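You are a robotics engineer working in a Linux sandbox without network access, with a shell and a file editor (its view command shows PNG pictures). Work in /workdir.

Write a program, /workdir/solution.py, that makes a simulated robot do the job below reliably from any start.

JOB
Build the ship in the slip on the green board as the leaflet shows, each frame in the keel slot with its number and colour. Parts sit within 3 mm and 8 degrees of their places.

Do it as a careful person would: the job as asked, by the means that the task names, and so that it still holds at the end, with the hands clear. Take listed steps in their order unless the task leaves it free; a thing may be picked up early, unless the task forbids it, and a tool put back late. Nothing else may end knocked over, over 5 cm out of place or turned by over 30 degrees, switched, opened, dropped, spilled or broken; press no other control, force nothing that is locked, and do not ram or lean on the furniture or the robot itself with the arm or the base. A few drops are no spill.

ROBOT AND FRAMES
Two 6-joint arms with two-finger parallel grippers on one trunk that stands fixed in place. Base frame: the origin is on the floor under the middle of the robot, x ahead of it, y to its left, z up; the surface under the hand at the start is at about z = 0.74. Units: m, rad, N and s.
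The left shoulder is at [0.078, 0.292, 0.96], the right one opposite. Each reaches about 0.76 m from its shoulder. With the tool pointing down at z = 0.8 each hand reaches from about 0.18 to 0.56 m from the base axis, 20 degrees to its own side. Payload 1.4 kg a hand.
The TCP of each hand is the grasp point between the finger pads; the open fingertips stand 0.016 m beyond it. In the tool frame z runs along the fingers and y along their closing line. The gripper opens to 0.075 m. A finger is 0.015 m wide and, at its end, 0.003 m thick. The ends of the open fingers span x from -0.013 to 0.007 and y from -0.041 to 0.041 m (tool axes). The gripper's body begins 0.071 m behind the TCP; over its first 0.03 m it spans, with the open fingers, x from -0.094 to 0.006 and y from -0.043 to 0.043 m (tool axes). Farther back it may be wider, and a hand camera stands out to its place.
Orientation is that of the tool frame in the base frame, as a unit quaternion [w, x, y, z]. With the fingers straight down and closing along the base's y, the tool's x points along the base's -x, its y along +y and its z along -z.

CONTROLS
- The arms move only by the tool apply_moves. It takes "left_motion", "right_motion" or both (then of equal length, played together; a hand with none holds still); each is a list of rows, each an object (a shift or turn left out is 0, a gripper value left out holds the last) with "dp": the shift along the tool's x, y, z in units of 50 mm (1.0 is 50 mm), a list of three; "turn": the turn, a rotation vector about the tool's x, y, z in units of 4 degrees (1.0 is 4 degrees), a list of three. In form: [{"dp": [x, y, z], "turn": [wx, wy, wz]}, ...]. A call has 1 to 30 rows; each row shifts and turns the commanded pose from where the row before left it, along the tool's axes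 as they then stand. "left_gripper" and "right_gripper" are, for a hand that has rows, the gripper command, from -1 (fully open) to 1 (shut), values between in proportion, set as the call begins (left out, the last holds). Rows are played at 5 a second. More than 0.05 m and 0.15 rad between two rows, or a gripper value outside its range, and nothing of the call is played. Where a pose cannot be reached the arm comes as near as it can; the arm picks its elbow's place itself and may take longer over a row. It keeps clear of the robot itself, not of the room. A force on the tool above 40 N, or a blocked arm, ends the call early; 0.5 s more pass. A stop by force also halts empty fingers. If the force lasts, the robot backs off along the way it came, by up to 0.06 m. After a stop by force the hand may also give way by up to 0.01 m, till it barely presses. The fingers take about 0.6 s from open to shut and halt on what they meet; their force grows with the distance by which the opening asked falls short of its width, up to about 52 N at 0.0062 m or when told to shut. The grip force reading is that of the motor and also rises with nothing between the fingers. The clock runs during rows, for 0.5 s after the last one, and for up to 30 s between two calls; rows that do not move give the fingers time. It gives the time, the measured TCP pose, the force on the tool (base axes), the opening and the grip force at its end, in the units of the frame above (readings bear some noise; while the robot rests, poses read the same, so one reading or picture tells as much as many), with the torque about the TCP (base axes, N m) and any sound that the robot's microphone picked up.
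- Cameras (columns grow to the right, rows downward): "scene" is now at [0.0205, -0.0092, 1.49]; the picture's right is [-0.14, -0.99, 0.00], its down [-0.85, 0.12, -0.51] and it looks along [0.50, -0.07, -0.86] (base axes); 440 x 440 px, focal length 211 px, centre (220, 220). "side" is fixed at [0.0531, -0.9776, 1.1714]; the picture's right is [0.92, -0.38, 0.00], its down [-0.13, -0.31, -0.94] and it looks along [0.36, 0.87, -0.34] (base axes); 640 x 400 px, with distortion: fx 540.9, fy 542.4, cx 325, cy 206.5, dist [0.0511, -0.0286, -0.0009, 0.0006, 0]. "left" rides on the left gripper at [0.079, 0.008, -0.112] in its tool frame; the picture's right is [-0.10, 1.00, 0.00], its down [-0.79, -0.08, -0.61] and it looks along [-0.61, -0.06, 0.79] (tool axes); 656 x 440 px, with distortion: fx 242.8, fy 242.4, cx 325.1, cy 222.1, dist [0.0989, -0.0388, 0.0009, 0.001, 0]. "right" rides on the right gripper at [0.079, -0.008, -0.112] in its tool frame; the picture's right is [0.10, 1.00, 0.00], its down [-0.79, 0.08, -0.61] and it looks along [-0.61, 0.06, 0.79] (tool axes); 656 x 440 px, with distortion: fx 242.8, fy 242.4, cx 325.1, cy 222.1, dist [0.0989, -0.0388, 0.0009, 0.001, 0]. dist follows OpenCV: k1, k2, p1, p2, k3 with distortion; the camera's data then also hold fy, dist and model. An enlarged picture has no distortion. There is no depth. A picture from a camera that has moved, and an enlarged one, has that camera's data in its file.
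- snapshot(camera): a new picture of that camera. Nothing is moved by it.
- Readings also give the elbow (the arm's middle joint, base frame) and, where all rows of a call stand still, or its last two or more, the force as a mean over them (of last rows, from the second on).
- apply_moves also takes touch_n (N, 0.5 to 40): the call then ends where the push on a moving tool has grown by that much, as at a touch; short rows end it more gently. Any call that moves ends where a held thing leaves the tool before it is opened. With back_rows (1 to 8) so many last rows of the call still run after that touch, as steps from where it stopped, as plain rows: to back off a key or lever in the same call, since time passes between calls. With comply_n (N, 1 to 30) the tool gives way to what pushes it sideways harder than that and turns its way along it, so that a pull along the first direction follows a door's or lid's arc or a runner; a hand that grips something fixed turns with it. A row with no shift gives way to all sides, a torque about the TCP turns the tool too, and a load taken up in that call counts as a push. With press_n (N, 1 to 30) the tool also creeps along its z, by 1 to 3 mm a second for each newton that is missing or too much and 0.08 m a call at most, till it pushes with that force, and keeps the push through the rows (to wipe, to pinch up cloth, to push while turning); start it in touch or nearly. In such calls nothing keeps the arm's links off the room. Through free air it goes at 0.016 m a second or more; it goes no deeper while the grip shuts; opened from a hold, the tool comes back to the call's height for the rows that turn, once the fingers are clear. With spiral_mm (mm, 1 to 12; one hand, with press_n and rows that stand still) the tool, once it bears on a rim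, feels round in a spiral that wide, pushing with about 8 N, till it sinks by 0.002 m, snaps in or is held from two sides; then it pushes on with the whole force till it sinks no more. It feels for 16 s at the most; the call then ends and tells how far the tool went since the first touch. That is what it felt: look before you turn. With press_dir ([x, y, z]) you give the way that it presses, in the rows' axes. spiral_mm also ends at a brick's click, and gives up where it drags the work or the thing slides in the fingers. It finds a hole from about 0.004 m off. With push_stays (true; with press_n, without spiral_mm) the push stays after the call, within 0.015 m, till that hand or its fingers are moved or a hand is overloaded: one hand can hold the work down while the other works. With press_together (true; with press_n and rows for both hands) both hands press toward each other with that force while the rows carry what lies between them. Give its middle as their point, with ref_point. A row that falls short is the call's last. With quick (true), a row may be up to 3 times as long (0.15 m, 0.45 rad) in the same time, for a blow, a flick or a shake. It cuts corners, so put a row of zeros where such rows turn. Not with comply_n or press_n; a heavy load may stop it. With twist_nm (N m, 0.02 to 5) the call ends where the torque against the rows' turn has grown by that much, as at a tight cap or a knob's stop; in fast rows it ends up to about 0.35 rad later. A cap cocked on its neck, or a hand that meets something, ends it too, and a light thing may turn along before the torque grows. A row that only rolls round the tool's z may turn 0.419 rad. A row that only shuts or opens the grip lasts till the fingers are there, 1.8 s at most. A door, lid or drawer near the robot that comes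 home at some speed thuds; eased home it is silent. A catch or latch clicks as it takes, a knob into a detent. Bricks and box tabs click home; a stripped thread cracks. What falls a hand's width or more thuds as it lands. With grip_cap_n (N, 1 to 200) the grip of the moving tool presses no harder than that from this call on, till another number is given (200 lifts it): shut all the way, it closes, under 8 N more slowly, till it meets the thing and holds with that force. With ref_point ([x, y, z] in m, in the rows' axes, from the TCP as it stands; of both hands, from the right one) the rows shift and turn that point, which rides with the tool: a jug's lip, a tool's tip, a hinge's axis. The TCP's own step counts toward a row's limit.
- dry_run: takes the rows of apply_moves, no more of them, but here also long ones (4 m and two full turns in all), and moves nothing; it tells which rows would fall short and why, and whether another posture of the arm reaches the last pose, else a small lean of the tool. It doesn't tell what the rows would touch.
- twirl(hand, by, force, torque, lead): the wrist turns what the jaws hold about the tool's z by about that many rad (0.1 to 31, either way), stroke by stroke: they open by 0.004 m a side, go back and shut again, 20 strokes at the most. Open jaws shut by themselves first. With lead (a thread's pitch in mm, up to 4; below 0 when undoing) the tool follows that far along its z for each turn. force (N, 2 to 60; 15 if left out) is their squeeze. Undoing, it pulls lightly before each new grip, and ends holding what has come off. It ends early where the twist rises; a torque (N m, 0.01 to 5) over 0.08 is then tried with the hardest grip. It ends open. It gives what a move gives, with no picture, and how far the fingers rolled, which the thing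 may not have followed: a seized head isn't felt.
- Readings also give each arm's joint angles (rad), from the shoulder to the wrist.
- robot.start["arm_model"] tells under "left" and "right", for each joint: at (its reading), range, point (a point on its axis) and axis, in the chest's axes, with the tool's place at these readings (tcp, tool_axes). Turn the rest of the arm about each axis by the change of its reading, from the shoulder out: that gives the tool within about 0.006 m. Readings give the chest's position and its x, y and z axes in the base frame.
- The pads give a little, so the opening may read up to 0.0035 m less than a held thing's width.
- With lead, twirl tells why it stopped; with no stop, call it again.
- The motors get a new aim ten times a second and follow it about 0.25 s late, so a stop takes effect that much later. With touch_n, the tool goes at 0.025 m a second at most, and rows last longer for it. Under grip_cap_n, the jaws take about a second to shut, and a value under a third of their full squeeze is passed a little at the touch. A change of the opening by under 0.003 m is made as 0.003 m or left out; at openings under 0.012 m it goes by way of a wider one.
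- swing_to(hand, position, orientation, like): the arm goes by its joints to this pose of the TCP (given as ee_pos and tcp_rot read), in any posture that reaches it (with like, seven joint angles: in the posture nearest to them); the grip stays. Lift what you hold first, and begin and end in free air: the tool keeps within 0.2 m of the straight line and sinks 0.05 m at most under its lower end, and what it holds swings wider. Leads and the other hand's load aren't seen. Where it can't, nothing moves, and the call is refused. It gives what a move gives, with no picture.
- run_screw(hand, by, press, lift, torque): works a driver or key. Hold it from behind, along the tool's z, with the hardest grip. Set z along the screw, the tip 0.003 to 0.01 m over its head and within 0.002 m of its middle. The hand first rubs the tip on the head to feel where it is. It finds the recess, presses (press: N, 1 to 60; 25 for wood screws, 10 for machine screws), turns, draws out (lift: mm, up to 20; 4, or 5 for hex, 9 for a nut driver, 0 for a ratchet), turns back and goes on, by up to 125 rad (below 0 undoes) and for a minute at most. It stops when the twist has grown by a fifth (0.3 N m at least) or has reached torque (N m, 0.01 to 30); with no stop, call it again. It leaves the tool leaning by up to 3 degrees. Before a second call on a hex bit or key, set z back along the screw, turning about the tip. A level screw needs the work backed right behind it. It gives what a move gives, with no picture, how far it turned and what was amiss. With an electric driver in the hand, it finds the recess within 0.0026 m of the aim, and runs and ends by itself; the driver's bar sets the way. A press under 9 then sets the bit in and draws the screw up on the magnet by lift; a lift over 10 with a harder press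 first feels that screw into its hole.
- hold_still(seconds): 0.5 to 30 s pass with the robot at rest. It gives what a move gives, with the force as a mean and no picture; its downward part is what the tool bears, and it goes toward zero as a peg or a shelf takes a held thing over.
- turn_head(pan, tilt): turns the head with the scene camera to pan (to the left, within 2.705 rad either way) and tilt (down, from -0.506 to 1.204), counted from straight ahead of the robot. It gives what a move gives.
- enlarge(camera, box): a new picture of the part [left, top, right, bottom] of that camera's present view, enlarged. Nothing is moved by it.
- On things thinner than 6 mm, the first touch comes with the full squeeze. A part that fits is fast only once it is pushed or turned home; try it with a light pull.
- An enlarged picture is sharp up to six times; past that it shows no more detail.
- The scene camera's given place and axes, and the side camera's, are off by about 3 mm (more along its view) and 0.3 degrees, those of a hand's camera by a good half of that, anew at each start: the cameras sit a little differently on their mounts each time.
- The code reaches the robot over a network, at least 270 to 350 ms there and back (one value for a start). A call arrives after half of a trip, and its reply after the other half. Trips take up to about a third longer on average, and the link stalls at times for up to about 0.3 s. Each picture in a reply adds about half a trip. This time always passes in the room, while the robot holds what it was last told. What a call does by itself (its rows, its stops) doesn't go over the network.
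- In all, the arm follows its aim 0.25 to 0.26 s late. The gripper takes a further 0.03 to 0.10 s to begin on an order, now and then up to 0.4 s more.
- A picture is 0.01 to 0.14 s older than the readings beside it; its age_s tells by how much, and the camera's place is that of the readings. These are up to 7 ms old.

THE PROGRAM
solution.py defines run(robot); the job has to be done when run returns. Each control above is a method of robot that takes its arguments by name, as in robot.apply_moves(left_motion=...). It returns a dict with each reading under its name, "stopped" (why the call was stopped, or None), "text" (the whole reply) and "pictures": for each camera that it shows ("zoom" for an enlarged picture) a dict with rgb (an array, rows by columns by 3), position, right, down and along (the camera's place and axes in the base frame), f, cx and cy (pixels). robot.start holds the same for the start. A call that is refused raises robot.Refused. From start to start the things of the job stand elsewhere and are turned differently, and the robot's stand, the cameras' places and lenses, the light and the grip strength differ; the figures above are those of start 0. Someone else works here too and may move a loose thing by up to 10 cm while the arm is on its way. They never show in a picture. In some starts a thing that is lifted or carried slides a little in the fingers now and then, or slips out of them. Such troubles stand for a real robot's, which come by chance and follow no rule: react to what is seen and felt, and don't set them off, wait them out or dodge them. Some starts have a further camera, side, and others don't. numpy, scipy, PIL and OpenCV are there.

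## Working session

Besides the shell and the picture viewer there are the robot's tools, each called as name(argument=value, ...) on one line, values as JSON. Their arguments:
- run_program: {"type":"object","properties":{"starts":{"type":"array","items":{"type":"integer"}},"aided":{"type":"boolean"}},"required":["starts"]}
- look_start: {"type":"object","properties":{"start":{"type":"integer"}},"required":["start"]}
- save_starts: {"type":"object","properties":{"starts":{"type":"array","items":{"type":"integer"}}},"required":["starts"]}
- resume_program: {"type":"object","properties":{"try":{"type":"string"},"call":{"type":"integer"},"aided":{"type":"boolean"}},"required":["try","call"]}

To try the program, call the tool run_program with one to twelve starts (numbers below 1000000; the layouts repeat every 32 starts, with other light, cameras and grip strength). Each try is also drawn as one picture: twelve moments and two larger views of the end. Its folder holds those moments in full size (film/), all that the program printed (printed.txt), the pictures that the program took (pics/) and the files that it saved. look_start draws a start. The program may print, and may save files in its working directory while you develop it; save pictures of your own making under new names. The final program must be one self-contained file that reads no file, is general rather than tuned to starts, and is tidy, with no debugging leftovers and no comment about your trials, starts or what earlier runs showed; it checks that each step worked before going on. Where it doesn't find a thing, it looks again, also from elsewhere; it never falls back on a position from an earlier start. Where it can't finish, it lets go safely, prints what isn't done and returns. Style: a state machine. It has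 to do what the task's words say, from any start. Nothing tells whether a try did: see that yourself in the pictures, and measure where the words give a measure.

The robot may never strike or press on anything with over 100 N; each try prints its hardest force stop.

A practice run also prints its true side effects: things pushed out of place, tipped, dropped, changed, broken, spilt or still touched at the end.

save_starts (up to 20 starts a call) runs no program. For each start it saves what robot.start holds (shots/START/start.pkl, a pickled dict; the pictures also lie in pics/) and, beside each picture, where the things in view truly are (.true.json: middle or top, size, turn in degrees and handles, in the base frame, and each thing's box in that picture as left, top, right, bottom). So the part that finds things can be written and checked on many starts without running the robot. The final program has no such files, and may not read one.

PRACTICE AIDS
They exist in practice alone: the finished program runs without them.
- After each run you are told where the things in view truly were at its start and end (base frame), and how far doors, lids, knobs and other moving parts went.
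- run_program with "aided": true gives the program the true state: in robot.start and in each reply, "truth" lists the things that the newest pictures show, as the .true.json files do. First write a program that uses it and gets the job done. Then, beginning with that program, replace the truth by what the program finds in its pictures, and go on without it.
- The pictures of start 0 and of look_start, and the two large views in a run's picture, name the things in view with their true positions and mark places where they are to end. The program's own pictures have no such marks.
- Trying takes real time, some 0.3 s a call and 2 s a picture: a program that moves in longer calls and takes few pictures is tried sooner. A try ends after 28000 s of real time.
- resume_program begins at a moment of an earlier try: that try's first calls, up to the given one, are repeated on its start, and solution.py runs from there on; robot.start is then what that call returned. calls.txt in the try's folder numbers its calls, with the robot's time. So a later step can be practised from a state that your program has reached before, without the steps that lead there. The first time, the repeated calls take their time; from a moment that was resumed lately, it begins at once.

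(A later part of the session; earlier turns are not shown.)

run_program(starts=[28,29,30,31,48,55,56,57,34,40,42,45])

```text
start 28: the program ran to its end; ended at 1165 s after 488 calls; force stops 0; side effects: none; picture: runs/035_start28/film.png
truly, at the start (base frame, m): plywood keel middle [0.33, -0.196, 0.783], turned -90.0 degrees; number one frame middle [0.37, 0.169, 0.773], turned -90.0 degrees; number two frame middle [0.51, 0.123, 0.773], turned -90.0 degrees; number three frame middle [0.37, 0.077, 0.773], turned -90.0 degrees; number four frame middle [0.51, 0.215, 0.773], turned -90.0 degrees; number five frame middle [0.37, 0.215, 0.773], turned -90.0 degrees; number six frame middle [0.51, 0.077, 0.773], turned -90.0 degrees; number seven frame middle [0.37, 0.123, 0.773], turned -90.0 degrees; number eight frame middle [0.51, 0.169, 0.773], turned -90.0 degrees; number nine frame middle [0.51, 0.031, 0.773], turned -90.0 degrees; aft deck middle [0.613, -0.497, 0.753], turned -109.0 degrees; fore deck middle [0.43, -0.498, 0.755], turned -90.0 degrees; white deckhouse middle [0.547, -0.327, 0.759], turned 88.0 degrees; cargo grating middle [0.505, -0.47, 0.755], turned 0.0 degrees; brass capstan middle [0.267, -0.44, 0.756], turned 38.0 degrees; water cask middle [0.527, -0.008, 0.755], turned 159.0 degrees
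truly, at the end (base frame, m): plywood keel middle [0.47, -0.202, 0.797], turned -90.0 degrees; number one frame middle [0.47, -0.066, 0.803], turned -90.0 degrees; number two frame middle [0.47, -0.096, 0.803], turned -90.0 degrees; number three frame middle [0.47, -0.126, 0.803], turned -90.0 degrees; number four frame middle [0.47, -0.156, 0.803], turned -90.0 degrees; number five frame middle [0.47, -0.186, 0.803], turned -90.0 degrees; number six frame middle [0.47, -0.216, 0.803], turned -90.0 degrees; number seven frame middle [0.47, -0.246, 0.803], turned -90.0 degrees; number eight frame middle [0.47, -0.276, 0.803], turned -90.0 degrees; number nine frame middle [0.47, -0.305, 0.803], turned -90.0 degrees; aft deck middle [0.47, -0.107, 0.831], turned -90.0 degrees; fore deck middle [0.47, -0.262, 0.831], turned -90.0 degrees; white deckhouse middle [0.47, -0.1, 0.839], turned 90.0 degrees; cargo grating middle [0.505, -0.47, 0.755], turned 0.0 degrees; brass capstan middle [0.267, -0.44, 0.756], turned 38.0 degrees; water cask middle [0.527, -0.008, 0.755], turned 159.0 degrees
approach: the right camera does not make out the board
grasp: the fingers do not get down to the deckhouse
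grasp: the fingers do not get down to the deckhouse
grasp: the fingers do not get down to the deckhouse
grasp: the fingers do not get down to the deckhouse
approach: the right camera does not make out the board
check: the deckhouse sits 4.5 mm and 0.9 degrees off
Not done: deckhouse, grating, far cask, near cask, capstan, aft mast, fore mast

start 29: the program ran to its end; ended at 1497 s after 631 calls; force stops 0; side effects: none; picture: runs/035_start29/film.png
truly, at the start (base frame, m): plywood keel middle [0.33, 0.004, 0.783], turned -90.0 degrees; number one frame middle [0.37, 0.369, 0.773], turned -90.0 degrees; number two frame middle [0.51, 0.323, 0.773], turned -90.0 degrees; number three frame middle [0.37, 0.277, 0.773], turned -90.0 degrees; number four frame middle [0.51, 0.415, 0.773], turned -90.0 degrees; number five frame middle [0.37, 0.415, 0.773], turned -90.0 degrees; number six frame middle [0.51, 0.277, 0.773], turned -90.0 degrees; number seven frame middle [0.37, 0.323, 0.773], turned -90.0 degrees; number eight frame middle [0.51, 0.369, 0.773], turned -90.0 degrees; number nine frame middle [0.51, 0.231, 0.773], turned -90.0 degrees; aft deck middle [0.602, -0.315, 0.754], turned -129.0 degrees; fore deck middle [0.41, -0.429, 0.754], turned -3.0 degrees; white deckhouse middle [0.288, 0.042, 0.759], turned 63.0 degrees; cargo grating middle [0.348, -0.339, 0.755], turned 76.0 degrees; brass capstan middle [0.31, -0.285, 0.756], turned -2.0 degrees; water cask middle [0.46, 0.236, 0.755], turned -18.0 degrees
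truly, at the end (base frame, m): plywood keel middle [0.47, -0.001, 0.797], turned -90.0 degrees; number one frame middle [0.47, 0.135, 0.803], turned -90.0 degrees; number two frame middle [0.47, 0.105, 0.803], turned -90.0 degrees; number three frame middle [0.47, 0.075, 0.803], turned -90.0 degrees; number four frame middle [0.47, 0.045, 0.803], turned -90.0 degrees; number five frame middle [0.47, 0.015, 0.803], turned -90.0 degrees; number six frame middle [0.47, -0.015, 0.803], turned -90.0 degrees; number seven frame middle [0.47, -0.045, 0.803], turned -90.0 degrees; number eight frame middle [0.47, -0.075, 0.803], turned -90.0 degrees; number nine frame middle [0.47, -0.105, 0.803], turned -90.0 degrees; aft deck middle [0.47, 0.094, 0.831], turned -90.0 degrees; fore deck middle [0.47, -0.062, 0.831], turned -90.0 degrees; white deckhouse middle [0.47, 0.101, 0.839], turned 90.0 degrees; cargo grating middle [0.47, -0.032, 0.835], turned 0.0 degrees; brass capstan middle [0.47, -0.097, 0.836], turned 88.0 degrees; water cask middle [0.445, 0.041, 0.835], turned -29.0 degrees
check: the deckhouse sits 4.7 mm and 0.7 degrees off
The ship is built.

start 30: the program ran to its end; ended at 1575 s after 660 calls; force stops 0; side effects: none; picture: runs/035_start30/film.png
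truly, at the start (base frame, m): plywood keel middle [0.38, 0.004, 0.783], turned -90.0 degrees; number one frame middle [0.42, 0.369, 0.773], turned -90.0 degrees; number two frame middle [0.56, 0.323, 0.773], turned -90.0 degrees; number three frame middle [0.42, 0.277, 0.773], turned -90.0 degrees; number four frame middle [0.56, 0.415, 0.773], turned -90.0 degrees; number five frame middle [0.42, 0.415, 0.773], turned -90.0 degrees; number six frame middle [0.56, 0.277, 0.773], turned -90.0 degrees; number seven frame middle [0.42, 0.323, 0.773], turned -90.0 degrees; number eight frame middle [0.56, 0.369, 0.773], turned -90.0 degrees; number nine frame middle [0.56, 0.231, 0.773], turned -90.0 degrees; aft deck middle [0.645, -0.365, 0.755], turned 68.0 degrees; fore deck middle [0.463, -0.306, 0.755], turned 29.0 degrees; white deckhouse middle [0.443, -0.426, 0.758], turned 50.0 degrees; cargo grating middle [0.33, -0.172, 0.755], turned -179.0 degrees; brass capstan middle [0.658, -0.24, 0.751], turned 118.0 degrees; water cask middle [0.467, -0.184, 0.755], turned 121.0 degrees
truly, at the end (base frame, m): plywood keel middle [0.52, -0.001, 0.797], turned -90.0 degrees; number one frame middle [0.52, 0.135, 0.803], turned -90.0 degrees; number two frame middle [0.52, 0.105, 0.803], turned -90.0 degrees; number three frame middle [0.52, 0.075, 0.803], turned -90.0 degrees; number four frame middle [0.52, 0.045, 0.803], turned -90.0 degrees; number five frame middle [0.52, 0.015, 0.803], turned -91.0 degrees; number six frame middle [0.52, -0.015, 0.803], turned -90.0 degrees; number seven frame middle [0.52, -0.045, 0.803], turned -90.0 degrees; number eight frame middle [0.52, -0.075, 0.803], turned -90.0 degrees; number nine frame middle [0.52, -0.105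, 0.803], turned -90.0 degrees; aft deck middle [0.52, 0.094, 0.831], turned -90.0 degrees; fore deck middle [0.52, -0.062, 0.831], turned -90.0 degrees; white deckhouse middle [0.521, 0.1, 0.839], turned 90.0 degrees; cargo grating middle [0.521, -0.032, 0.835], turned 0.0 degrees; brass capstan middle [0.521, -0.098, 0.836], turned -179.0 degrees; water cask middle [0.545, 0.04, 0.835], turned -136.0 degrees
inspect: the fore mast leans by 7.5 mm
The ship is built.

start 31: the program ran to its end; ended at 2340 s after 937 calls; force stops 0; side effects: none; picture: runs/035_start31/film.png
truly, at the start (base frame, m): plywood keel middle [0.28, -0.146, 0.783], turned -90.0 degrees; number one frame middle [0.32, 0.219, 0.773], turned -90.0 degrees; number two frame middle [0.46, 0.173, 0.773], turned -90.0 degrees; number three frame middle [0.32, 0.127, 0.773], turned -90.0 degrees; number four frame middle [0.46, 0.265, 0.773], turned -90.0 degrees; number five frame middle [0.32, 0.265, 0.773], turned -90.0 degrees; number six frame middle [0.46, 0.127, 0.773], turned -90.0 degrees; number seven frame middle [0.32, 0.173, 0.773], turned -90.0 degrees; number eight frame middle [0.46, 0.219, 0.773], turned -90.0 degrees; number nine frame middle [0.46, 0.081, 0.773], turned -90.0 degrees; aft deck middle [0.526, -0.499, 0.755], turned 8.0 degrees; fore deck middle [0.38, -0.448, 0.755], turned -90.0 degrees; white deckhouse middle [0.559, -0.402, 0.758], turned -166.0 degrees; cargo grating middle [0.242, -0.444, 0.755], turned 16.0 degrees; brass capstan middle [0.309, -0.27, 0.756], turned 50.0 degrees; water cask middle [0.243, -0.284, 0.755], turned 133.0 degrees
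truly, at the end (base frame, m): plywood keel middle [0.42, -0.152, 0.797], turned -90.0 degrees; number one frame middle [0.42, -0.016, 0.803], turned -90.0 degrees; number two frame middle [0.42, -0.046, 0.803], turned -90.0 degrees; number three frame middle [0.42, -0.076, 0.803], turned -90.0 degrees; number four frame middle [0.42, -0.106, 0.803], turned -90.0 degrees; number five frame middle [0.42, -0.136, 0.803], turned -90.0 degrees; number six frame middle [0.42, -0.166, 0.803], turned -90.0 degrees; number seven frame middle [0.42, -0.196, 0.803], turned -90.0 degrees; number eight frame middle [0.42, -0.226, 0.803], turned -90.0 degrees; number nine frame middle [0.42, -0.256, 0.803], turned -90.0 degrees; aft deck middle [0.42, -0.057, 0.831], turned -90.0 degrees; fore deck middle [0.42, -0.212, 0.831], turned -90.0 degrees; white deckhouse middle [0.42, -0.05, 0.839], turned -90.0 degrees; cargo grating middle [0.419, -0.182, 0.835], turned 90.0 degrees; brass capstan middle [0.42, -0.248, 0.836], turned -22.0 degrees; water cask middle [0.445, -0.11, 0.835], turned 44.0 degrees
inspect: the aft mast leans by 2.9 mm
The ship is built.

start 48: the program ran to its end; ended at 977 s after 437 calls; force stops 0; side effects: none; picture: runs/035_start48/film.png
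truly, at the start (base frame, m): plywood keel middle [0.23, 0.004, 0.783], turned -90.0 degrees; number one frame middle [0.27, 0.369, 0.773], turned -90.0 degrees; number two frame middle [0.41, 0.323, 0.773], turned -90.0 degrees; number three frame middle [0.27, 0.277, 0.773], turned -90.0 degrees; number four frame middle [0.41, 0.415, 0.773], turned -90.0 degrees; number five frame middle [0.27, 0.415, 0.773], turned -90.0 degrees; number six frame middle [0.41, 0.277, 0.773], turned -90.0 degrees; number seven frame middle [0.27, 0.323, 0.773], turned -90.0 degrees; number eight frame middle [0.41, 0.369, 0.773], turned -90.0 degrees; number nine frame middle [0.41, 0.231, 0.773], turned -90.0 degrees; aft deck middle [0.483, -0.357, 0.755], turned 113.0 degrees; fore deck middle [0.313, -0.412, 0.755], turned -93.0 degrees; white deckhouse middle [0.185, -0.179, 0.759], turned -32.0 degrees; cargo grating middle [0.193, -0.038, 0.755], turned -59.0 degrees; brass capstan middle [0.266, -0.137, 0.756], turned -24.0 degrees; water cask middle [0.278, 0.037, 0.755], turned 119.0 degrees
truly, at the end (base frame, m): plywood keel middle [0.37, -0.001, 0.797], turned -90.0 degrees; number one frame middle [0.37, 0.135, 0.803], turned -90.0 degrees; number two frame middle [0.37, 0.105, 0.803], turned -90.0 degrees; number three frame middle [0.37, 0.075, 0.803], turned -90.0 degrees; number four frame middle [0.37, 0.046, 0.803], turned -90.0 degrees; number five frame middle [0.37, 0.015, 0.803], turned -90.0 degrees; number six frame middle [0.37, -0.015, 0.803], turned -90.0 degrees; number seven frame middle [0.37, -0.045, 0.803], turned -90.0 degrees; number eight frame middle [0.37, -0.075, 0.803], turned -90.0 degrees; number nine frame middle [0.37, -0.105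, 0.803], turned -90.0 degrees; aft deck middle [0.37, 0.094, 0.831], turned -90.0 degrees; fore deck middle [0.37, -0.061, 0.831], turned -90.0 degrees; white deckhouse middle [0.185, -0.179, 0.759], turned -32.0 degrees; cargo grating middle [0.193, -0.038, 0.755], turned -59.0 degrees; brass capstan middle [0.266, -0.137, 0.756], turned -24.0 degrees; water cask middle [0.278, 0.037, 0.755], turned 119.0 degrees
choose: no grip brings the deckhouse to its place
choose: no grip brings the deckhouse to its place
choose: no grip brings the deckhouse to its place
choose: no grip brings the deckhouse to its place
choose: no grip brings the deckhouse to its place
choose: no grip brings the deckhouse to its place
choose: no grip brings the deckhouse to its place
Not done: deckhouse, grating, far cask, near cask, capstan, aft mast, fore mast

start 55: the program ran to its end; ended at 1558 s after 673 calls; force stops 0; side effects: none; picture: runs/035_start55/film.png
truly, at the start (base frame, m): plywood keel middle [0.33, 0.004, 0.783], turned -90.0 degrees; number one frame middle [0.37, 0.369, 0.773], turned -90.0 degrees; number two frame middle [0.51, 0.323, 0.773], turned -90.0 degrees; number three frame middle [0.37, 0.277, 0.773], turned -90.0 degrees; number four frame middle [0.51, 0.415, 0.773], turned -90.0 degrees; number five frame middle [0.37, 0.415, 0.773], turned -90.0 degrees; number six frame middle [0.51, 0.277, 0.773], turned -90.0 degrees; number seven frame middle [0.37, 0.323, 0.773], turned -90.0 degrees; number eight frame middle [0.51, 0.369, 0.773], turned -90.0 degrees; number nine frame middle [0.51, 0.231, 0.773], turned -90.0 degrees; aft deck middle [0.604, -0.336, 0.755], turned -174.0 degrees; fore deck middle [0.448,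 -0.309, 0.755], turned -90.0 degrees; white deckhouse middle [0.286, -0.139, 0.759], turned 84.0 degrees; cargo grating middle [0.257, -0.237, 0.754], turned -146.0 degrees; brass capstan middle [0.324, -0.439, 0.748], turned -6.0 degrees; water cask middle [0.421, -0.2, 0.755], turned 157.0 degrees
truly, at the end (base frame, m): plywood keel middle [0.47, -0.002, 0.797], turned -90.0 degrees; number one frame middle [0.47, 0.134, 0.803], turned -90.0 degrees; number two frame middle [0.47, 0.104, 0.803], turned -90.0 degrees; number three frame middle [0.47, 0.074, 0.803], turned -90.0 degrees; number four frame middle [0.47, 0.044, 0.803], turned -90.0 degrees; number five frame middle [0.47, 0.014, 0.803], turned -90.0 degrees; number six frame middle [0.47, -0.016, 0.803], turned -90.0 degrees; number seven frame middle [0.47, -0.046, 0.803], turned -90.0 degrees; number eight frame middle [0.47, -0.076, 0.803], turned -90.0 degrees; number nine frame middle [0.47, -0.106, 0.803], turned -90.0 degrees; aft deck middle [0.47, 0.094, 0.831], turned -90.0 degrees; fore deck middle [0.47, -0.061, 0.831], turned -90.0 degrees; white deckhouse middle [0.47, 0.1, 0.839], turned 90.0 degrees; cargo grating middle [0.47, -0.031, 0.835], turned 180.0 degrees; brass capstan middle [0.47, -0.097, 0.836], turned -146.0 degrees; water cask middle [0.445, 0.04, 0.835], turned 79.0 degrees
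check: the frame 1 sits 4.3 mm and 2.8 degrees off
carry: the right arm was stopped: stopped in row 6 (right hand): the held thing left the tool; the commanded pose is now the measured one
check: the deckhouse sits 5.3 mm and 0.8 degrees off
The ship is built.

start 56: the program ran to its end; ended at 1731 s after 715 calls; force stops 0; side effects: none; picture: runs/035_start56/film.png
truly, at the start (base frame, m): plywood keel middle [0.28, -0.046, 0.783], turned -90.0 degrees; number one frame middle [0.32, 0.319, 0.773], turned -90.0 degrees; number two frame middle [0.46, 0.273, 0.773], turned -90.0 degrees; number three frame middle [0.32, 0.227, 0.773], turned -90.0 degrees; number four frame middle [0.46, 0.365, 0.773], turned -90.0 degrees; number five frame middle [0.32, 0.365, 0.773], turned -90.0 degrees; number six frame middle [0.46, 0.227, 0.773], turned -90.0 degrees; number seven frame middle [0.32, 0.273, 0.773], turned -90.0 degrees; number eight frame middle [0.46, 0.319, 0.773], turned -90.0 degrees; number nine frame middle [0.46, 0.181, 0.773], turned -90.0 degrees; aft deck middle [0.552, -0.415, 0.755], turned 150.0 degrees; fore deck middle [0.38, -0.348, 0.755], turned -90.0 degrees; white deckhouse middle [0.231, -0.269, 0.759], turned -173.0 degrees; cargo grating middle [0.279, -0.383, 0.755], turned -147.0 degrees; brass capstan middle [0.49, -0.194, 0.756], turned -32.0 degrees; water cask middle [0.56, 0.118, 0.747], turned -52.0 degrees
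truly, at the end (base frame, m): plywood keel middle [0.42, -0.051, 0.797], turned -90.0 degrees; number one frame middle [0.42, 0.085, 0.803], turned -90.0 degrees; number two frame middle [0.42, 0.055, 0.803], turned -90.0 degrees; number three frame middle [0.42, 0.025, 0.803], turned -90.0 degrees; number four frame middle [0.42, -0.005, 0.803], turned -90.0 degrees; number five frame middle [0.42, -0.035, 0.803], turned -90.0 degrees; number six frame middle [0.42, -0.065, 0.803], turned -90.0 degrees; number seven frame middle [0.42, -0.095, 0.803], turned -90.0 degrees; number eight frame middle [0.42, -0.125, 0.803], turned -90.0 degrees; number nine frame middle [0.42, -0.155, 0.803], turned -90.0 degrees; aft deck middle [0.42, 0.044, 0.831], turned -90.0 degrees; fore deck middle [0.42, -0.111, 0.831], turned -90.0 degrees; white deckhouse middle [0.421, 0.051, 0.839], turned -90.0 degrees; cargo grating middle [0.42, -0.081, 0.835], turned -90.0 degrees; brass capstan middle [0.419, -0.147, 0.836], turned -95.0 degrees; water cask middle [0.395, -0.009, 0.835], turned 29.0 degrees
The ship is built.

start 57: the program ran to its end; ended at 1491 s after 623 calls; force stops 0; side effects: none; picture: runs/035_start57/film.png
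truly, at the start (base frame, m): plywood keel middle [0.33, 0.004, 0.783], turned -90.0 degrees; number one frame middle [0.37, 0.369, 0.773], turned -90.0 degrees; number two frame middle [0.51, 0.323, 0.773], turned -90.0 degrees; number three frame middle [0.37, 0.277, 0.773], turned -90.0 degrees; number four frame middle [0.51, 0.415, 0.773], turned -90.0 degrees; number five frame middle [0.37, 0.415, 0.773], turned -90.0 degrees; number six frame middle [0.51, 0.277, 0.773], turned -90.0 degrees; number seven frame middle [0.37, 0.323, 0.773], turned -90.0 degrees; number eight frame middle [0.51, 0.369, 0.773], turned -90.0 degrees; number nine frame middle [0.51, 0.231, 0.773], turned -90.0 degrees; aft deck middle [0.468, -0.263, 0.755], turned 176.0 degrees; fore deck middle [0.419, -0.414, 0.755], turned -68.0 degrees; white deckhouse middle [0.285, -0.349, 0.759], turned -150.0 degrees; cargo grating middle [0.363, -0.101, 0.755], turned 76.0 degrees; brass capstan middle [0.613, -0.258, 0.748], turned 91.0 degrees; water cask middle [0.45, 0.226, 0.755], turned 137.0 degrees
truly, at the end (base frame, m): plywood keel middle [0.47, -0.001, 0.797], turned -90.0 degrees; number one frame middle [0.47, 0.135, 0.803], turned -90.0 degrees; number two frame middle [0.47, 0.105, 0.803], turned -90.0 degrees; number three frame middle [0.47, 0.075, 0.803], turned -90.0 degrees; number four frame middle [0.47, 0.045, 0.803], turned -90.0 degrees; number five frame middle [0.47, 0.015, 0.803], turned -90.0 degrees; number six frame middle [0.47, -0.015, 0.803], turned -90.0 degrees; number seven frame middle [0.47, -0.045, 0.803], turned -90.0 degrees; number eight frame middle [0.47, -0.075, 0.803], turned -90.0 degrees; number nine frame middle [0.47, -0.105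, 0.803], turned -90.0 degrees; aft deck middle [0.47, 0.094, 0.831], turned -90.0 degrees; fore deck middle [0.47, -0.062, 0.831], turned -90.0 degrees; white deckhouse middle [0.471, 0.101, 0.839], turned -90.0 degrees; cargo grating middle [0.47, -0.032, 0.835], turned 90.0 degrees; brass capstan middle [0.47, -0.098, 0.836], turned 131.0 degrees; water cask middle [0.445, 0.041, 0.835], turned 108.0 degrees
The ship is built.

start 34: the program ran to its end; ended at 1295 s after 550 calls; force stops 0; side effects: none; picture: runs/035_start34/film.png
truly, at the start (base frame, m): plywood keel middle [0.38, -0.096, 0.783], turned -90.0 degrees; number one frame middle [0.42, 0.269, 0.773], turned -90.0 degrees; number two frame middle [0.56, 0.223, 0.773], turned -90.0 degrees; number three frame middle [0.42, 0.177, 0.773], turned -90.0 degrees; number four frame middle [0.56, 0.315, 0.773], turned -90.0 degrees; number five frame middle [0.42, 0.315, 0.773], turned -90.0 degrees; number six frame middle [0.56, 0.177, 0.773], turned -90.0 degrees; number seven frame middle [0.42, 0.223, 0.773], turned -90.0 degrees; number eight frame middle [0.56, 0.269, 0.773], turned -90.0 degrees; number nine frame middle [0.56, 0.131, 0.773], turned -90.0 degrees; aft deck middle [0.612, -0.388, 0.755], turned -88.0 degrees; fore deck middle [0.422, -0.369, 0.755], turned -16.0 degrees; white deckhouse middle [0.429, -0.138, 0.759], turned -124.0 degrees; cargo grating middle [0.429, -0.266, 0.755], turned -62.0 degrees; brass capstan middle [0.398, -0.501, 0.756], turned -179.0 degrees; water cask middle [0.631, -0.152, 0.755], turned 68.0 degrees
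truly, at the end (base frame, m): plywood keel middle [0.521, -0.101, 0.797], turned -90.0 degrees; number one frame middle [0.521, 0.035, 0.803], turned -90.0 degrees; number two frame middle [0.521, 0.005, 0.803], turned -90.0 degrees; number three frame middle [0.521, -0.025, 0.803], turned -90.0 degrees; number four frame middle [0.521, -0.055, 0.803], turned -90.0 degrees; number five frame middle [0.521, -0.085, 0.803], turned -90.0 degrees; number six frame middle [0.521, -0.115, 0.803], turned -91.0 degrees; number seven frame middle [0.521, -0.145, 0.803], turned -92.0 degrees; number eight frame middle [0.521, -0.175, 0.803], turned -90.0 degrees; number nine frame middle [0.521, -0.205, 0.803], turned -90.0 degrees; aft deck middle [0.522, -0.006, 0.831], turned -90.0 degrees; fore deck middle [0.522, -0.161, 0.831], turned -90.0 degrees; white deckhouse middle [0.523, 0.001, 0.839], turned -90.0 degrees; cargo grating middle [0.522, -0.131, 0.835], turned -90.0 degrees; brass capstan middle [0.398, -0.501, 0.756], turned -179.0 degrees; water cask middle [0.547, -0.059, 0.834], turned -155.0 degrees
choose: no grip brings the near cask to its place
choose: no grip brings the near cask to its place
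choose: no grip brings the near cask to its place
choose: no grip brings the near cask to its place
Not done: near cask, capstan, aft mast, fore mast

start 40: the program ran to its end; ended at 1496 s after 635 calls; force stops 0; side effects: none; picture: runs/035_start40/film.png
truly, at the start (base frame, m): plywood keel middle [0.28, -0.146, 0.783], turned -90.0 degrees; number one frame middle [0.32, 0.219, 0.773], turned -90.0 degrees; number two frame middle [0.46, 0.173, 0.773], turned -90.0 degrees; number three frame middle [0.32, 0.127, 0.773], turned -90.0 degrees; number four frame middle [0.46, 0.265, 0.773], turned -90.0 degrees; number five frame middle [0.32, 0.265, 0.773], turned -90.0 degrees; number six frame middle [0.46, 0.127, 0.773], turned -90.0 degrees; number seven frame middle [0.32, 0.173, 0.773], turned -90.0 degrees; number eight frame middle [0.46, 0.219, 0.773], turned -90.0 degrees; number nine frame middle [0.46, 0.081, 0.773], turned -90.0 degrees; aft deck middle [0.492, -0.524, 0.755], turned -105.0 degrees; fore deck middle [0.362, -0.477, 0.755], turned 94.0 degrees; white deckhouse middle [0.217, -0.298, 0.759], turned -151.0 degrees; cargo grating middle [0.24, -0.442, 0.755], turned 149.0 degrees; brass capstan middle [0.232, -0.577, 0.751], turned 91.0 degrees; water cask middle [0.558, 0.125, 0.75], turned 121.0 degrees
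truly, at the end (base frame, m): plywood keel middle [0.42, -0.152, 0.797], turned -90.0 degrees; number one frame middle [0.42, -0.016, 0.803], turned -90.0 degrees; number two frame middle [0.42, -0.046, 0.803], turned -90.0 degrees; number three frame middle [0.42, -0.076, 0.803], turned -90.0 degrees; number four frame middle [0.42, -0.106, 0.803], turned -90.0 degrees; number five frame middle [0.42, -0.136, 0.803], turned -90.0 degrees; number six frame middle [0.42, -0.166, 0.803], turned -90.0 degrees; number seven frame middle [0.42, -0.196, 0.803], turned -90.0 degrees; number eight frame middle [0.42, -0.226, 0.803], turned -90.0 degrees; number nine frame middle [0.42, -0.256, 0.803], turned -90.0 degrees; aft deck middle [0.421, -0.057, 0.831], turned -90.0 degrees; fore deck middle [0.42, -0.212, 0.831], turned -90.0 degrees; white deckhouse middle [0.42, -0.05, 0.839], turned -90.0 degrees; cargo grating middle [0.42, -0.182, 0.835], turned 90.0 degrees; brass capstan middle [0.42, -0.248, 0.836], turned 130.0 degrees; water cask middle [0.396, -0.11, 0.835], turned 64.0 degrees
inspect: the aft mast leans by 3.3 mm
The ship is built.

start 42: the program ran to its end; ended at 1612 s after 684 calls; force stops 0; side effects: none; picture: runs/035_start42/film.png
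truly, at the start (base frame, m): plywood keel middle [0.33, 0.004, 0.783], turned -90.0 degrees; number one frame middle [0.37, 0.369, 0.773], turned -90.0 degrees; number two frame middle [0.51, 0.323, 0.773], turned -90.0 degrees; number three frame middle [0.37, 0.277, 0.773], turned -90.0 degrees; number four frame middle [0.51, 0.415, 0.773], turned -90.0 degrees; number five frame middle [0.37, 0.415, 0.773], turned -90.0 degrees; number six frame middle [0.51, 0.277, 0.773], turned -90.0 degrees; number seven frame middle [0.37, 0.323, 0.773], turned -90.0 degrees; number eight frame middle [0.51, 0.369, 0.773], turned -90.0 degrees; number nine frame middle [0.51, 0.231, 0.773], turned -90.0 degrees; aft deck middle [0.613, -0.374, 0.754], turned 124.0 degrees; fore deck middle [0.356, -0.412, 0.755], turned 83.0 degrees; white deckhouse middle [0.267, -0.285, 0.759], turned -28.0 degrees; cargo grating middle [0.46, -0.421, 0.754], turned 69.0 degrees; brass capstan middle [0.604, -0.247, 0.751], turned 144.0 degrees; water cask middle [0.372, 0.039, 0.755], turned -178.0 degrees
truly, at the end (base frame, m): plywood keel middle [0.47, -0.001, 0.797], turned -90.0 degrees; number one frame middle [0.47, 0.135, 0.803], turned -90.0 degrees; number two frame middle [0.47, 0.105, 0.803], turned -90.0 degrees; number three frame middle [0.47, 0.075, 0.803], turned -90.0 degrees; number four frame middle [0.47, 0.045, 0.803], turned -90.0 degrees; number five frame middle [0.47, 0.015, 0.803], turned -90.0 degrees; number six frame middle [0.47, -0.015, 0.803], turned -90.0 degrees; number seven frame middle [0.47, -0.045, 0.803], turned -90.0 degrees; number eight frame middle [0.47, -0.075, 0.803], turned -90.0 degrees; number nine frame middle [0.47, -0.105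, 0.803], turned -89.0 degrees; aft deck middle [0.47, 0.094, 0.831], turned -90.0 degrees; fore deck middle [0.47, -0.062, 0.831], turned -90.0 degrees; white deckhouse middle [0.47, 0.101, 0.839], turned 90.0 degrees; cargo grating middle [0.47, -0.032, 0.835], turned 90.0 degrees; brass capstan middle [0.471, -0.097, 0.836], turned 179.0 degrees; water cask middle [0.445, 0.041, 0.835], turned 167.0 degrees
The ship is built.

start 45: the program ran to its end; ended at 1419 s after 609 calls; force stops 0; side effects: ship aft is still touched; picture: runs/035_start45/film.png
truly, at the start (base frame, m): plywood keel middle [0.38, -0.046, 0.783], turned -90.0 degrees; number one frame middle [0.42, 0.319, 0.773], turned -90.0 degrees; number two frame middle [0.56, 0.273, 0.773], turned -90.0 degrees; number three frame middle [0.42, 0.227, 0.773], turned -90.0 degrees; number four frame middle [0.56, 0.365, 0.773], turned -90.0 degrees; number five frame middle [0.42, 0.365, 0.773], turned -90.0 degrees; number six frame middle [0.56, 0.227, 0.773], turned -90.0 degrees; number seven frame middle [0.42, 0.273, 0.773], turned -90.0 degrees; number eight frame middle [0.56, 0.319, 0.773], turned -90.0 degrees; number nine frame middle [0.56, 0.181, 0.773], turned -90.0 degrees; aft deck middle [0.625, -0.375, 0.755], turned 95.0 degrees; fore deck middle [0.48, -0.348, 0.755], turned -90.0 degrees; white deckhouse middle [0.306, -0.427, 0.758], turned -107.0 degrees; cargo grating middle [0.479, -0.481, 0.753], turned 145.0 degrees; brass capstan middle [0.444, -0.161, 0.756], turned 81.0 degrees; water cask middle [0.355, -0.159, 0.755], turned 121.0 degrees
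truly, at the end (base frame, m): plywood keel middle [0.52, -0.05, 0.797], turned -90.0 degrees; number one frame middle [0.52, 0.085, 0.803], turned -90.0 degrees; number two frame middle [0.52, 0.055, 0.803], turned -90.0 degrees; number three frame middle [0.52, 0.025, 0.803], turned -90.0 degrees; number four frame middle [0.52, -0.005, 0.803], turned -90.0 degrees; number five frame middle [0.52, -0.035, 0.803], turned -91.0 degrees; number six frame middle [0.52, -0.065, 0.803], turned -90.0 degrees; number seven frame middle [0.52, -0.095, 0.803], turned -91.0 degrees; number eight frame middle [0.52, -0.125, 0.803], turned -90.0 degrees; number nine frame middle [0.52, -0.155, 0.803], turned -91.0 degrees; aft deck middle [0.066, -0.17, 0.053], turned 23.0 degrees; fore deck middle [0.48, -0.348, 0.755], turned -90.0 degrees; white deckhouse middle [0.306, -0.427, 0.758], turned -107.0 degrees; cargo grating middle [0.479, -0.481, 0.753], turned 145.0 degrees; brass capstan middle [0.446, -0.159, 0.756], turned 80.0 degrees; water cask middle [0.336, -0.167, 0.751], turned 55.0 degrees
carry: the right arm was stopped: stopped in row 6 (right hand): the held thing left the tool; the commanded pose is now the measured one
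Not done: aft deck, fore deck, deckhouse, grating, far cask, near cask, capstan, aft mast, fore mast
```

```bash
cd /workdir
./sm.py 035 | cut -c1-220; awk '/plan deckhouse/{f=1} f' runs/035_start28/log.txt | sed 's/| cam [^|]*//' | cut -c1-220
```

```text
035_start28 t=1159 !missing ['far cask 1.19', 'near cask 1.19', 'capstan 1.19']  keel@31R:1111 f1@68L:4121 f2@100L:2212 f3@131R:1111 f4@155L:2111 f5@181L~:211 f5@205R:1111 f6@228R:1121 f7@253R:1111 f8@277R:2113 f9@307R:2
035_start29 t=1487 !missing ['fore deck 0.93', 'far cask 1.19', 'near cask 1.19', 'capstan  keel@72R:3111 f1@109L:2111 f2@135L:2121 f3@162L:1111 f4@185L:2111 f5@211L:2112 f6@239L:2121 f7@267L:3112 f8@296L:1112 f9@321L:21
035_start30 t=1566 !missing ['aft deck 1.17', 'deckhouse 1.01', 'far cask 1.19', 'near cas  keel@44L:3113 f1@86L:3122 f2@118L:1111 f3@142L:3122 f4@173L:2111 f5@199L:2121 f6@226L:2112 f7@253L:1112 f8@278L:1112 f9@303L:211
035_start31 t=2337 !missing ['deckhouse 0.00', 'far cask 1.19', 'near cask 1.19', 'capstan  keel@71R:2112 f1@108L:2111 f2@134L:1111 f3@158R:2111 f4@184L:2112 f5@212L~:111 f5@233L:3121 f6@263R:1131 f7@290R:1111 f8@314L~:2
035_start34 t=1290 !missing ['far cask 1.19', 'near cask 1.00', 'capstan 1.19']  far_cask@32R~:31 near_cask@56R~: <seek@59> <survey@59> !missing ['near cask 1.01']  near_cask@70R~: <seek@73> <survey@73> !missing ['near c
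035_start40 t=1493 !missing ['far cask 1.19', 'near cask 1.19', 'capstan 1.19']  keel@29R:1311 f1@72L:2112 f2@100L:3111 f3@128R:2111 f4@154L:1111 f5@178L~:211 f5@202R:2113 f6@231R:1121 f7@256R:1111 f8@281L~:111 f8@304R:1
035_start42 t=1604 !missing ['aft deck 1.09', 'fore deck 1.10', 'far cask 1.19', 'near cas  far_cask@53L~:21 keel@76L:3112 f1@115L:2112 f2@142L:3111 f3@169L:2111 f4@194L:2112 f5@221L:1121 f6@246L:1112 f7@271L:3212 f8@302
035_start45 t=1415 !missing ['deckhouse 1.10', 'far cask 1.19', 'near cask 1.19', 'capstan  keel@34R:2111 f1@74L:2111 f2@100L:3112 f3@129L:3212 f4@160L:2111 f5@186L:2111 f6@211L:1112 f7@236L:2111 f8@261L:3223 f9@296L:217
035_start48 t=971 !missing ['deckhouse 0.92', 'far cask 1.19', 'near cask 1.19', 'capstan  keel@35L:2113 f1@74L:2111 f2@100L:2111 f3@125L:1111 f4@148L:2111 f5@173L:2111 f6@198L:3112 f7@227L:2123 f8@258L:1112 f9@283L:2122
035_start55 t=1554 !missing ['aft deck 1.08', 'far cask 1.19', 'near cask 1.19', 'capstan   keel@34R:3113 f1@83L:3111 !('the frame 1 sits 4.3 mm and 2.8 degrees off')  f1@113L:4 f2@131L:2111 f3@156L:2112 f4@183L:2111 f5@
035_start56 t=1722 !missing ['aft deck 1.17', 'far cask 1.19', 'near cask 0.76', 'capstan   near_cask@73L~:31 keel@97L:2113 f1@135L:3111 f2@162L:1111 f3@185L:2111 f4@210L:2111 f5@235L:2112 f6@262L:2111 f7@287L:3132 f8@32
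035_start57 t=1482 !missing ['far cask 1.19', 'near cask 1.19', 'capstan 1.19']  keel@38R:2213 f1@81L:3111 f2@109L:1111 f3@132L:3111 f4@159L:2121 f5@186L:2121 f6@213L:2111 f7@238L:3122 f8@270L:3122 f9@301L:1121 aft_deck@
   plan deckhouse right cost 7.1 spot [ 0.  0. 23.] lean 14 to aft deck [0. 7. 4.]
[412 t=947 real=1667 cpu=191] approach deckhouse
   f178 v2 tool[ 2.2 -0.8  1.1][ 0.6 -0.1 -0.2] st 0.07/994 | deckhouse 0.01/142 [ 2.  -6.3 -0. ][ 0.2  0.  -0.2]
   EXC Trouble('the right camera does not make out the board')
[415 t=955 real=1679 cpu=193] recover deckhouse
[417 t=963 real=1686 cpu=193] choose deckhouse
   plan deckhouse right cost 7.1 spot [ 0.  0. 23.] lean 14 to aft deck [0. 7. 4.]
[417 t=963 real=1687 cpu=193] approach deckhouse
   f179 v2 tool[-0.1 -0.1 -0.3][-0.1  0.   0. ] st 0.60/943 | deckhouse 0.94/144 [ 0.1 -0.3 -0.1][-0.2  0.1 -0.1]
[420 t=965 real=1695 cpu=195] grasp deckhouse
   f180 v1 tool[ 1.3  0.2 -1. ][-0.1  0.1 -0.1] st 0.73/328 | deckhouse 0.95/139 [-0.  -0.2 -0. ][ 0.2  0.1 -0.1]
   EXC Trouble('the fingers do not get down to the deckhouse')
[424 t=985 real=1711 cpu=196] recover deckhouse
[426 t=993 real=1718 cpu=196] choose deckhouse
   plan deckhouse right cost 15.7 spot [ 0.  0. 23.] lean 14 to aft deck [0. 7. 4.]
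[426 t=993 real=1718 cpu=196] approach deckhouse
   f181 v2 tool[-0.5 -0.1 -0.2][-0.1  0.2 -0. ] st 0.61/993 | deckhouse 0.95/143 [-0.1  0.1 -0.1][-0.2  0.   0. ]
[429 t=995 real=1726 cpu=198] grasp deckhouse
   f182 v1 tool[-0.   1.  -0.7][-0.2  0.2 -0. ] st 0.73/356 | deckhouse 0.94/145 [-0.  -0.1 -0. ][0.  0.1 0. ]
   EXC Trouble('the fingers do not get down to the deckhouse')
[433 t=1015 real=1747 cpu=199] recover deckhouse
[436 t=1025 real=1755 cpu=199] choose deckhouse
   plan deckhouse right cost 19.3 spot [ 0.  0. 23.] lean 14 to aft deck [0. 7. 4.]
[436 t=1025 real=1755 cpu=199] approach deckhouse
   f183 v2 tool[-0.5 -0.1 -0.1][-0.   0.2  0. ] st 0.59/986 | deckhouse 0.95/143 [-0.   0.1 -0. ][-0. -0. -0.]
[439 t=1027 real=1765 cpu=201] grasp deckhouse
   f184 v1 tool[-0.   1.7 -1.6][-0.3 -0.   0.1] st 0.74/340 | deckhouse 0.94/145 [ 0.  -0.1 -0. ][0.1 0.  0. ]
   EXC Trouble('the fingers do not get down to the deckhouse')
[443 t=1048 real=1801 cpu=201] recover deckhouse
[446 t=1058 real=1824 cpu=202] choose deckhouse
   plan deckhouse right cost 25.3 spot [ 0.  0. 23.] lean 14 to aft deck [0. 7. 4.]
[446 t=1058 real=1824 cpu=202] approach deckhouse
   f185 v2 tool[-0.5 -0.1 -0.2][-0.1  0.2  0. ] st 0.59/974 | deckhouse 0.94/143 [-0.   0.1 -0. ][-0.1  0.  -0.1]
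[449 t=1060 real=1829 cpu=203] grasp deckhouse
   f186 v1 tool[-0.6  0.2 -0.5][0.1 0.  0. ] st 0.76/310 | deckhouse 0.94/140 [-0. -0.  0.][ 0.1 -0.   0. ]
   EXC Trouble('the fingers do not get down to the deckhouse')
[453 t=1079 real=1847 cpu=204] recover deckhouse
[456 t=1089 real=1857 cpu=204] choose deckhouse
   plan deckhouse right cost 30.0 spot [ 0.  0. 23.] lean 7 to aft deck [0. 7. 4.]
[456 t=1089 real=1857 cpu=204] approach deckhouse
   f187 v2 tool[1.4 1.8 0.8][ 0.1 -0.   0.1] st 0.07/1238 | deckhouse 0.10/118 [ 4.3 -3.1 -0. ][-0.   0.  -0.8]
   EXC Trouble('the right camera does not make out the board')
[460 t=1098 real=1869 cpu=206] recover deckhouse
[462 t=1106 real=1875 cpu=207] choose deckhouse
   plan deckhouse right cost 30.0 spot [ 0.  0. 23.] lean 7 to aft deck [0. 7. 4.]
[462 t=1106 real=1875 cpu=207] approach deckhouse
   f188 v2 tool[ 0.2  0.1 -0.6][ 0.2 -0.1  0. ] st 0.59/1092 | deckhouse 0.93/86 [-0.2  0.6  0. ][0.3 0.  0.1]
[465 t=1108 real=1882 cpu=209] grasp deckhouse
   f189 v1 tool[-1.4  0.5  0.8][-0.1 -0.  -0. ] st 0.66/217 | deckhouse 0.93/83 [ 0.1  0.  -0. ][ 0.  -0.  -0.3]
   f190 v1 tool[-0.9  0.1  0. ][-0.1  0.1 -0.1] st 0.60/271 | deckhouse 0.88/68 [-0.1 -0.3 -0.3][ 0.   0.1 -0.2]
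   f191 v1 tool[-0. -0.  0.][-0.  0. -0.] st 0.61/275 | deckhouse 0.89/67 [-0.3  0.1 -1. ][-0.2  0.1 -0.1]
[470 t=1120 real=1896 cpu=210] carry deckhouse
   f192 v2 tool[ 0.6  2.7 -0.7][ 0.7 -0.1  0.1] st 0.68/1270 | aft deck 0.46/134 [-0.7 -0.2  0.4][-0.  -0.6 -0.1] | deckhouse 0.77/118 [-0.2 -0.3  0.5][0.  0.6 0.5]
   f193 v1 tool[-0.   0.2  0. ][ 0.1  0.  -0. ] st 0.72/526 | aft deck 0.43/134 [-0.7 -0.2  0.3][ 0.  -0.6 -0. ] | deckhouse 0.78/117 [-0.4 -0.2  0.5][0.  0.9 0.7]
[473 t=1126 real=1906 cpu=213] line_up deckhouse
   f194 v1 tool[-1.6  0.1 -0.1][-0.  -0.  -0.2] st 0.72/506 | aft deck 0.54/170 [-0.6 -0.   0.3][ 0.  -0.1 -0.1] | deckhouse 0.70/116 [ 0.1  0.1 -0.3][-0.1 -0.1 -0.3]
      gate 12.5 f194 [-1.8  1.8 10.4] r[ 0.1 -0.2 -0.1] aim [-0.9 -0.4] d [ 0.4 -0.4  1.4] F [ 0.9  1.9 -0.3] w 33.0
   f195 v1 tool[-0.3  0.1  0.3][ 0.   0.1 -0. ] st 0.72/484 | aft deck 0.51/157 [-0.6  0.   0.2][0.1 0.  0. ] | deckhouse 0.72/117 [ 0.   0.1 -0.3][-0.1 -0.2 -0.2]
      gate 12.5 f195 [-1.3 -1.1 12. ] r[-0.4 -0.1 -0. ] aim [-0.9 -0.4] d [0.2 0.5 0.2] F [ 2.4  1.2 -0.5] w 33.0
[477 t=1139 real=1922 cpu=214] work_in deckhouse
   f196 v1 tool[ 0.8 -0.8 -0.7][0.1 0.1 0. ] st 0.75/490 | aft deck 0.63/175 [-0.7 -0.1  0.2][0. 0. 0.] | deckhouse 0.75/96 [ 0.1  0.  -0.2][-0.2 -0.2 -0.2]
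      gate 3.5 f196 [-0.4 -0.4  5.3] r[ 0.3 -1.   0.1] aim [-0.9 -0.4] d [-0.5 -0.6 -1. ] F [-3.2 -2.8 -0.9] w 33.0
   f197 v1 tool[-0.6  0.7  0.2][ 0.  -0.1 -0. ] st 0.74/474 | aft deck 0.60/181 [-0.7  0.   0.3][ 0.  -0.2  0. ] | deckhouse 0.76/94 [ 0.   0.1 -0.3][-0.1 -0.1 -0.1]
      gate -2 f197 [-0.6  0.2  0.2] r[0.5 0.2 0.2] aim [-0.9 -0.4] d [-1.7 -0.2 -2.5] F [-1.2  0.   2. ] w 33.0
[481 t=1146 real=1938 cpu=215] release deckhouse
[484 t=1153 real=1951 cpu=215] check deckhouse
   f198 v1 tool[0.3 0.3 0.7][-0.1 -0.   0. ] st 0.73/547 | keel 0.27/5 [ 0.1 -0.1 -0.1][0.  0.2 0. ] | aft deck 0.57/173 [-0.5 -0.1  0.2][-0.  -0.5 -0.2] | deckhouse 0.78/121 [ 0.2 -1.9  4. ][0.2 0.9 0.1]
   EXC Trouble('the deckhouse sits 4.5 mm and 0.9 degrees off')
[485 t=1153 real=1954 cpu=216] recover deckhouse
[487 t=1159 real=1957 cpu=216] choose deckhouse
[487 t=1159 real=1958 cpu=216] finish deckhouse
```

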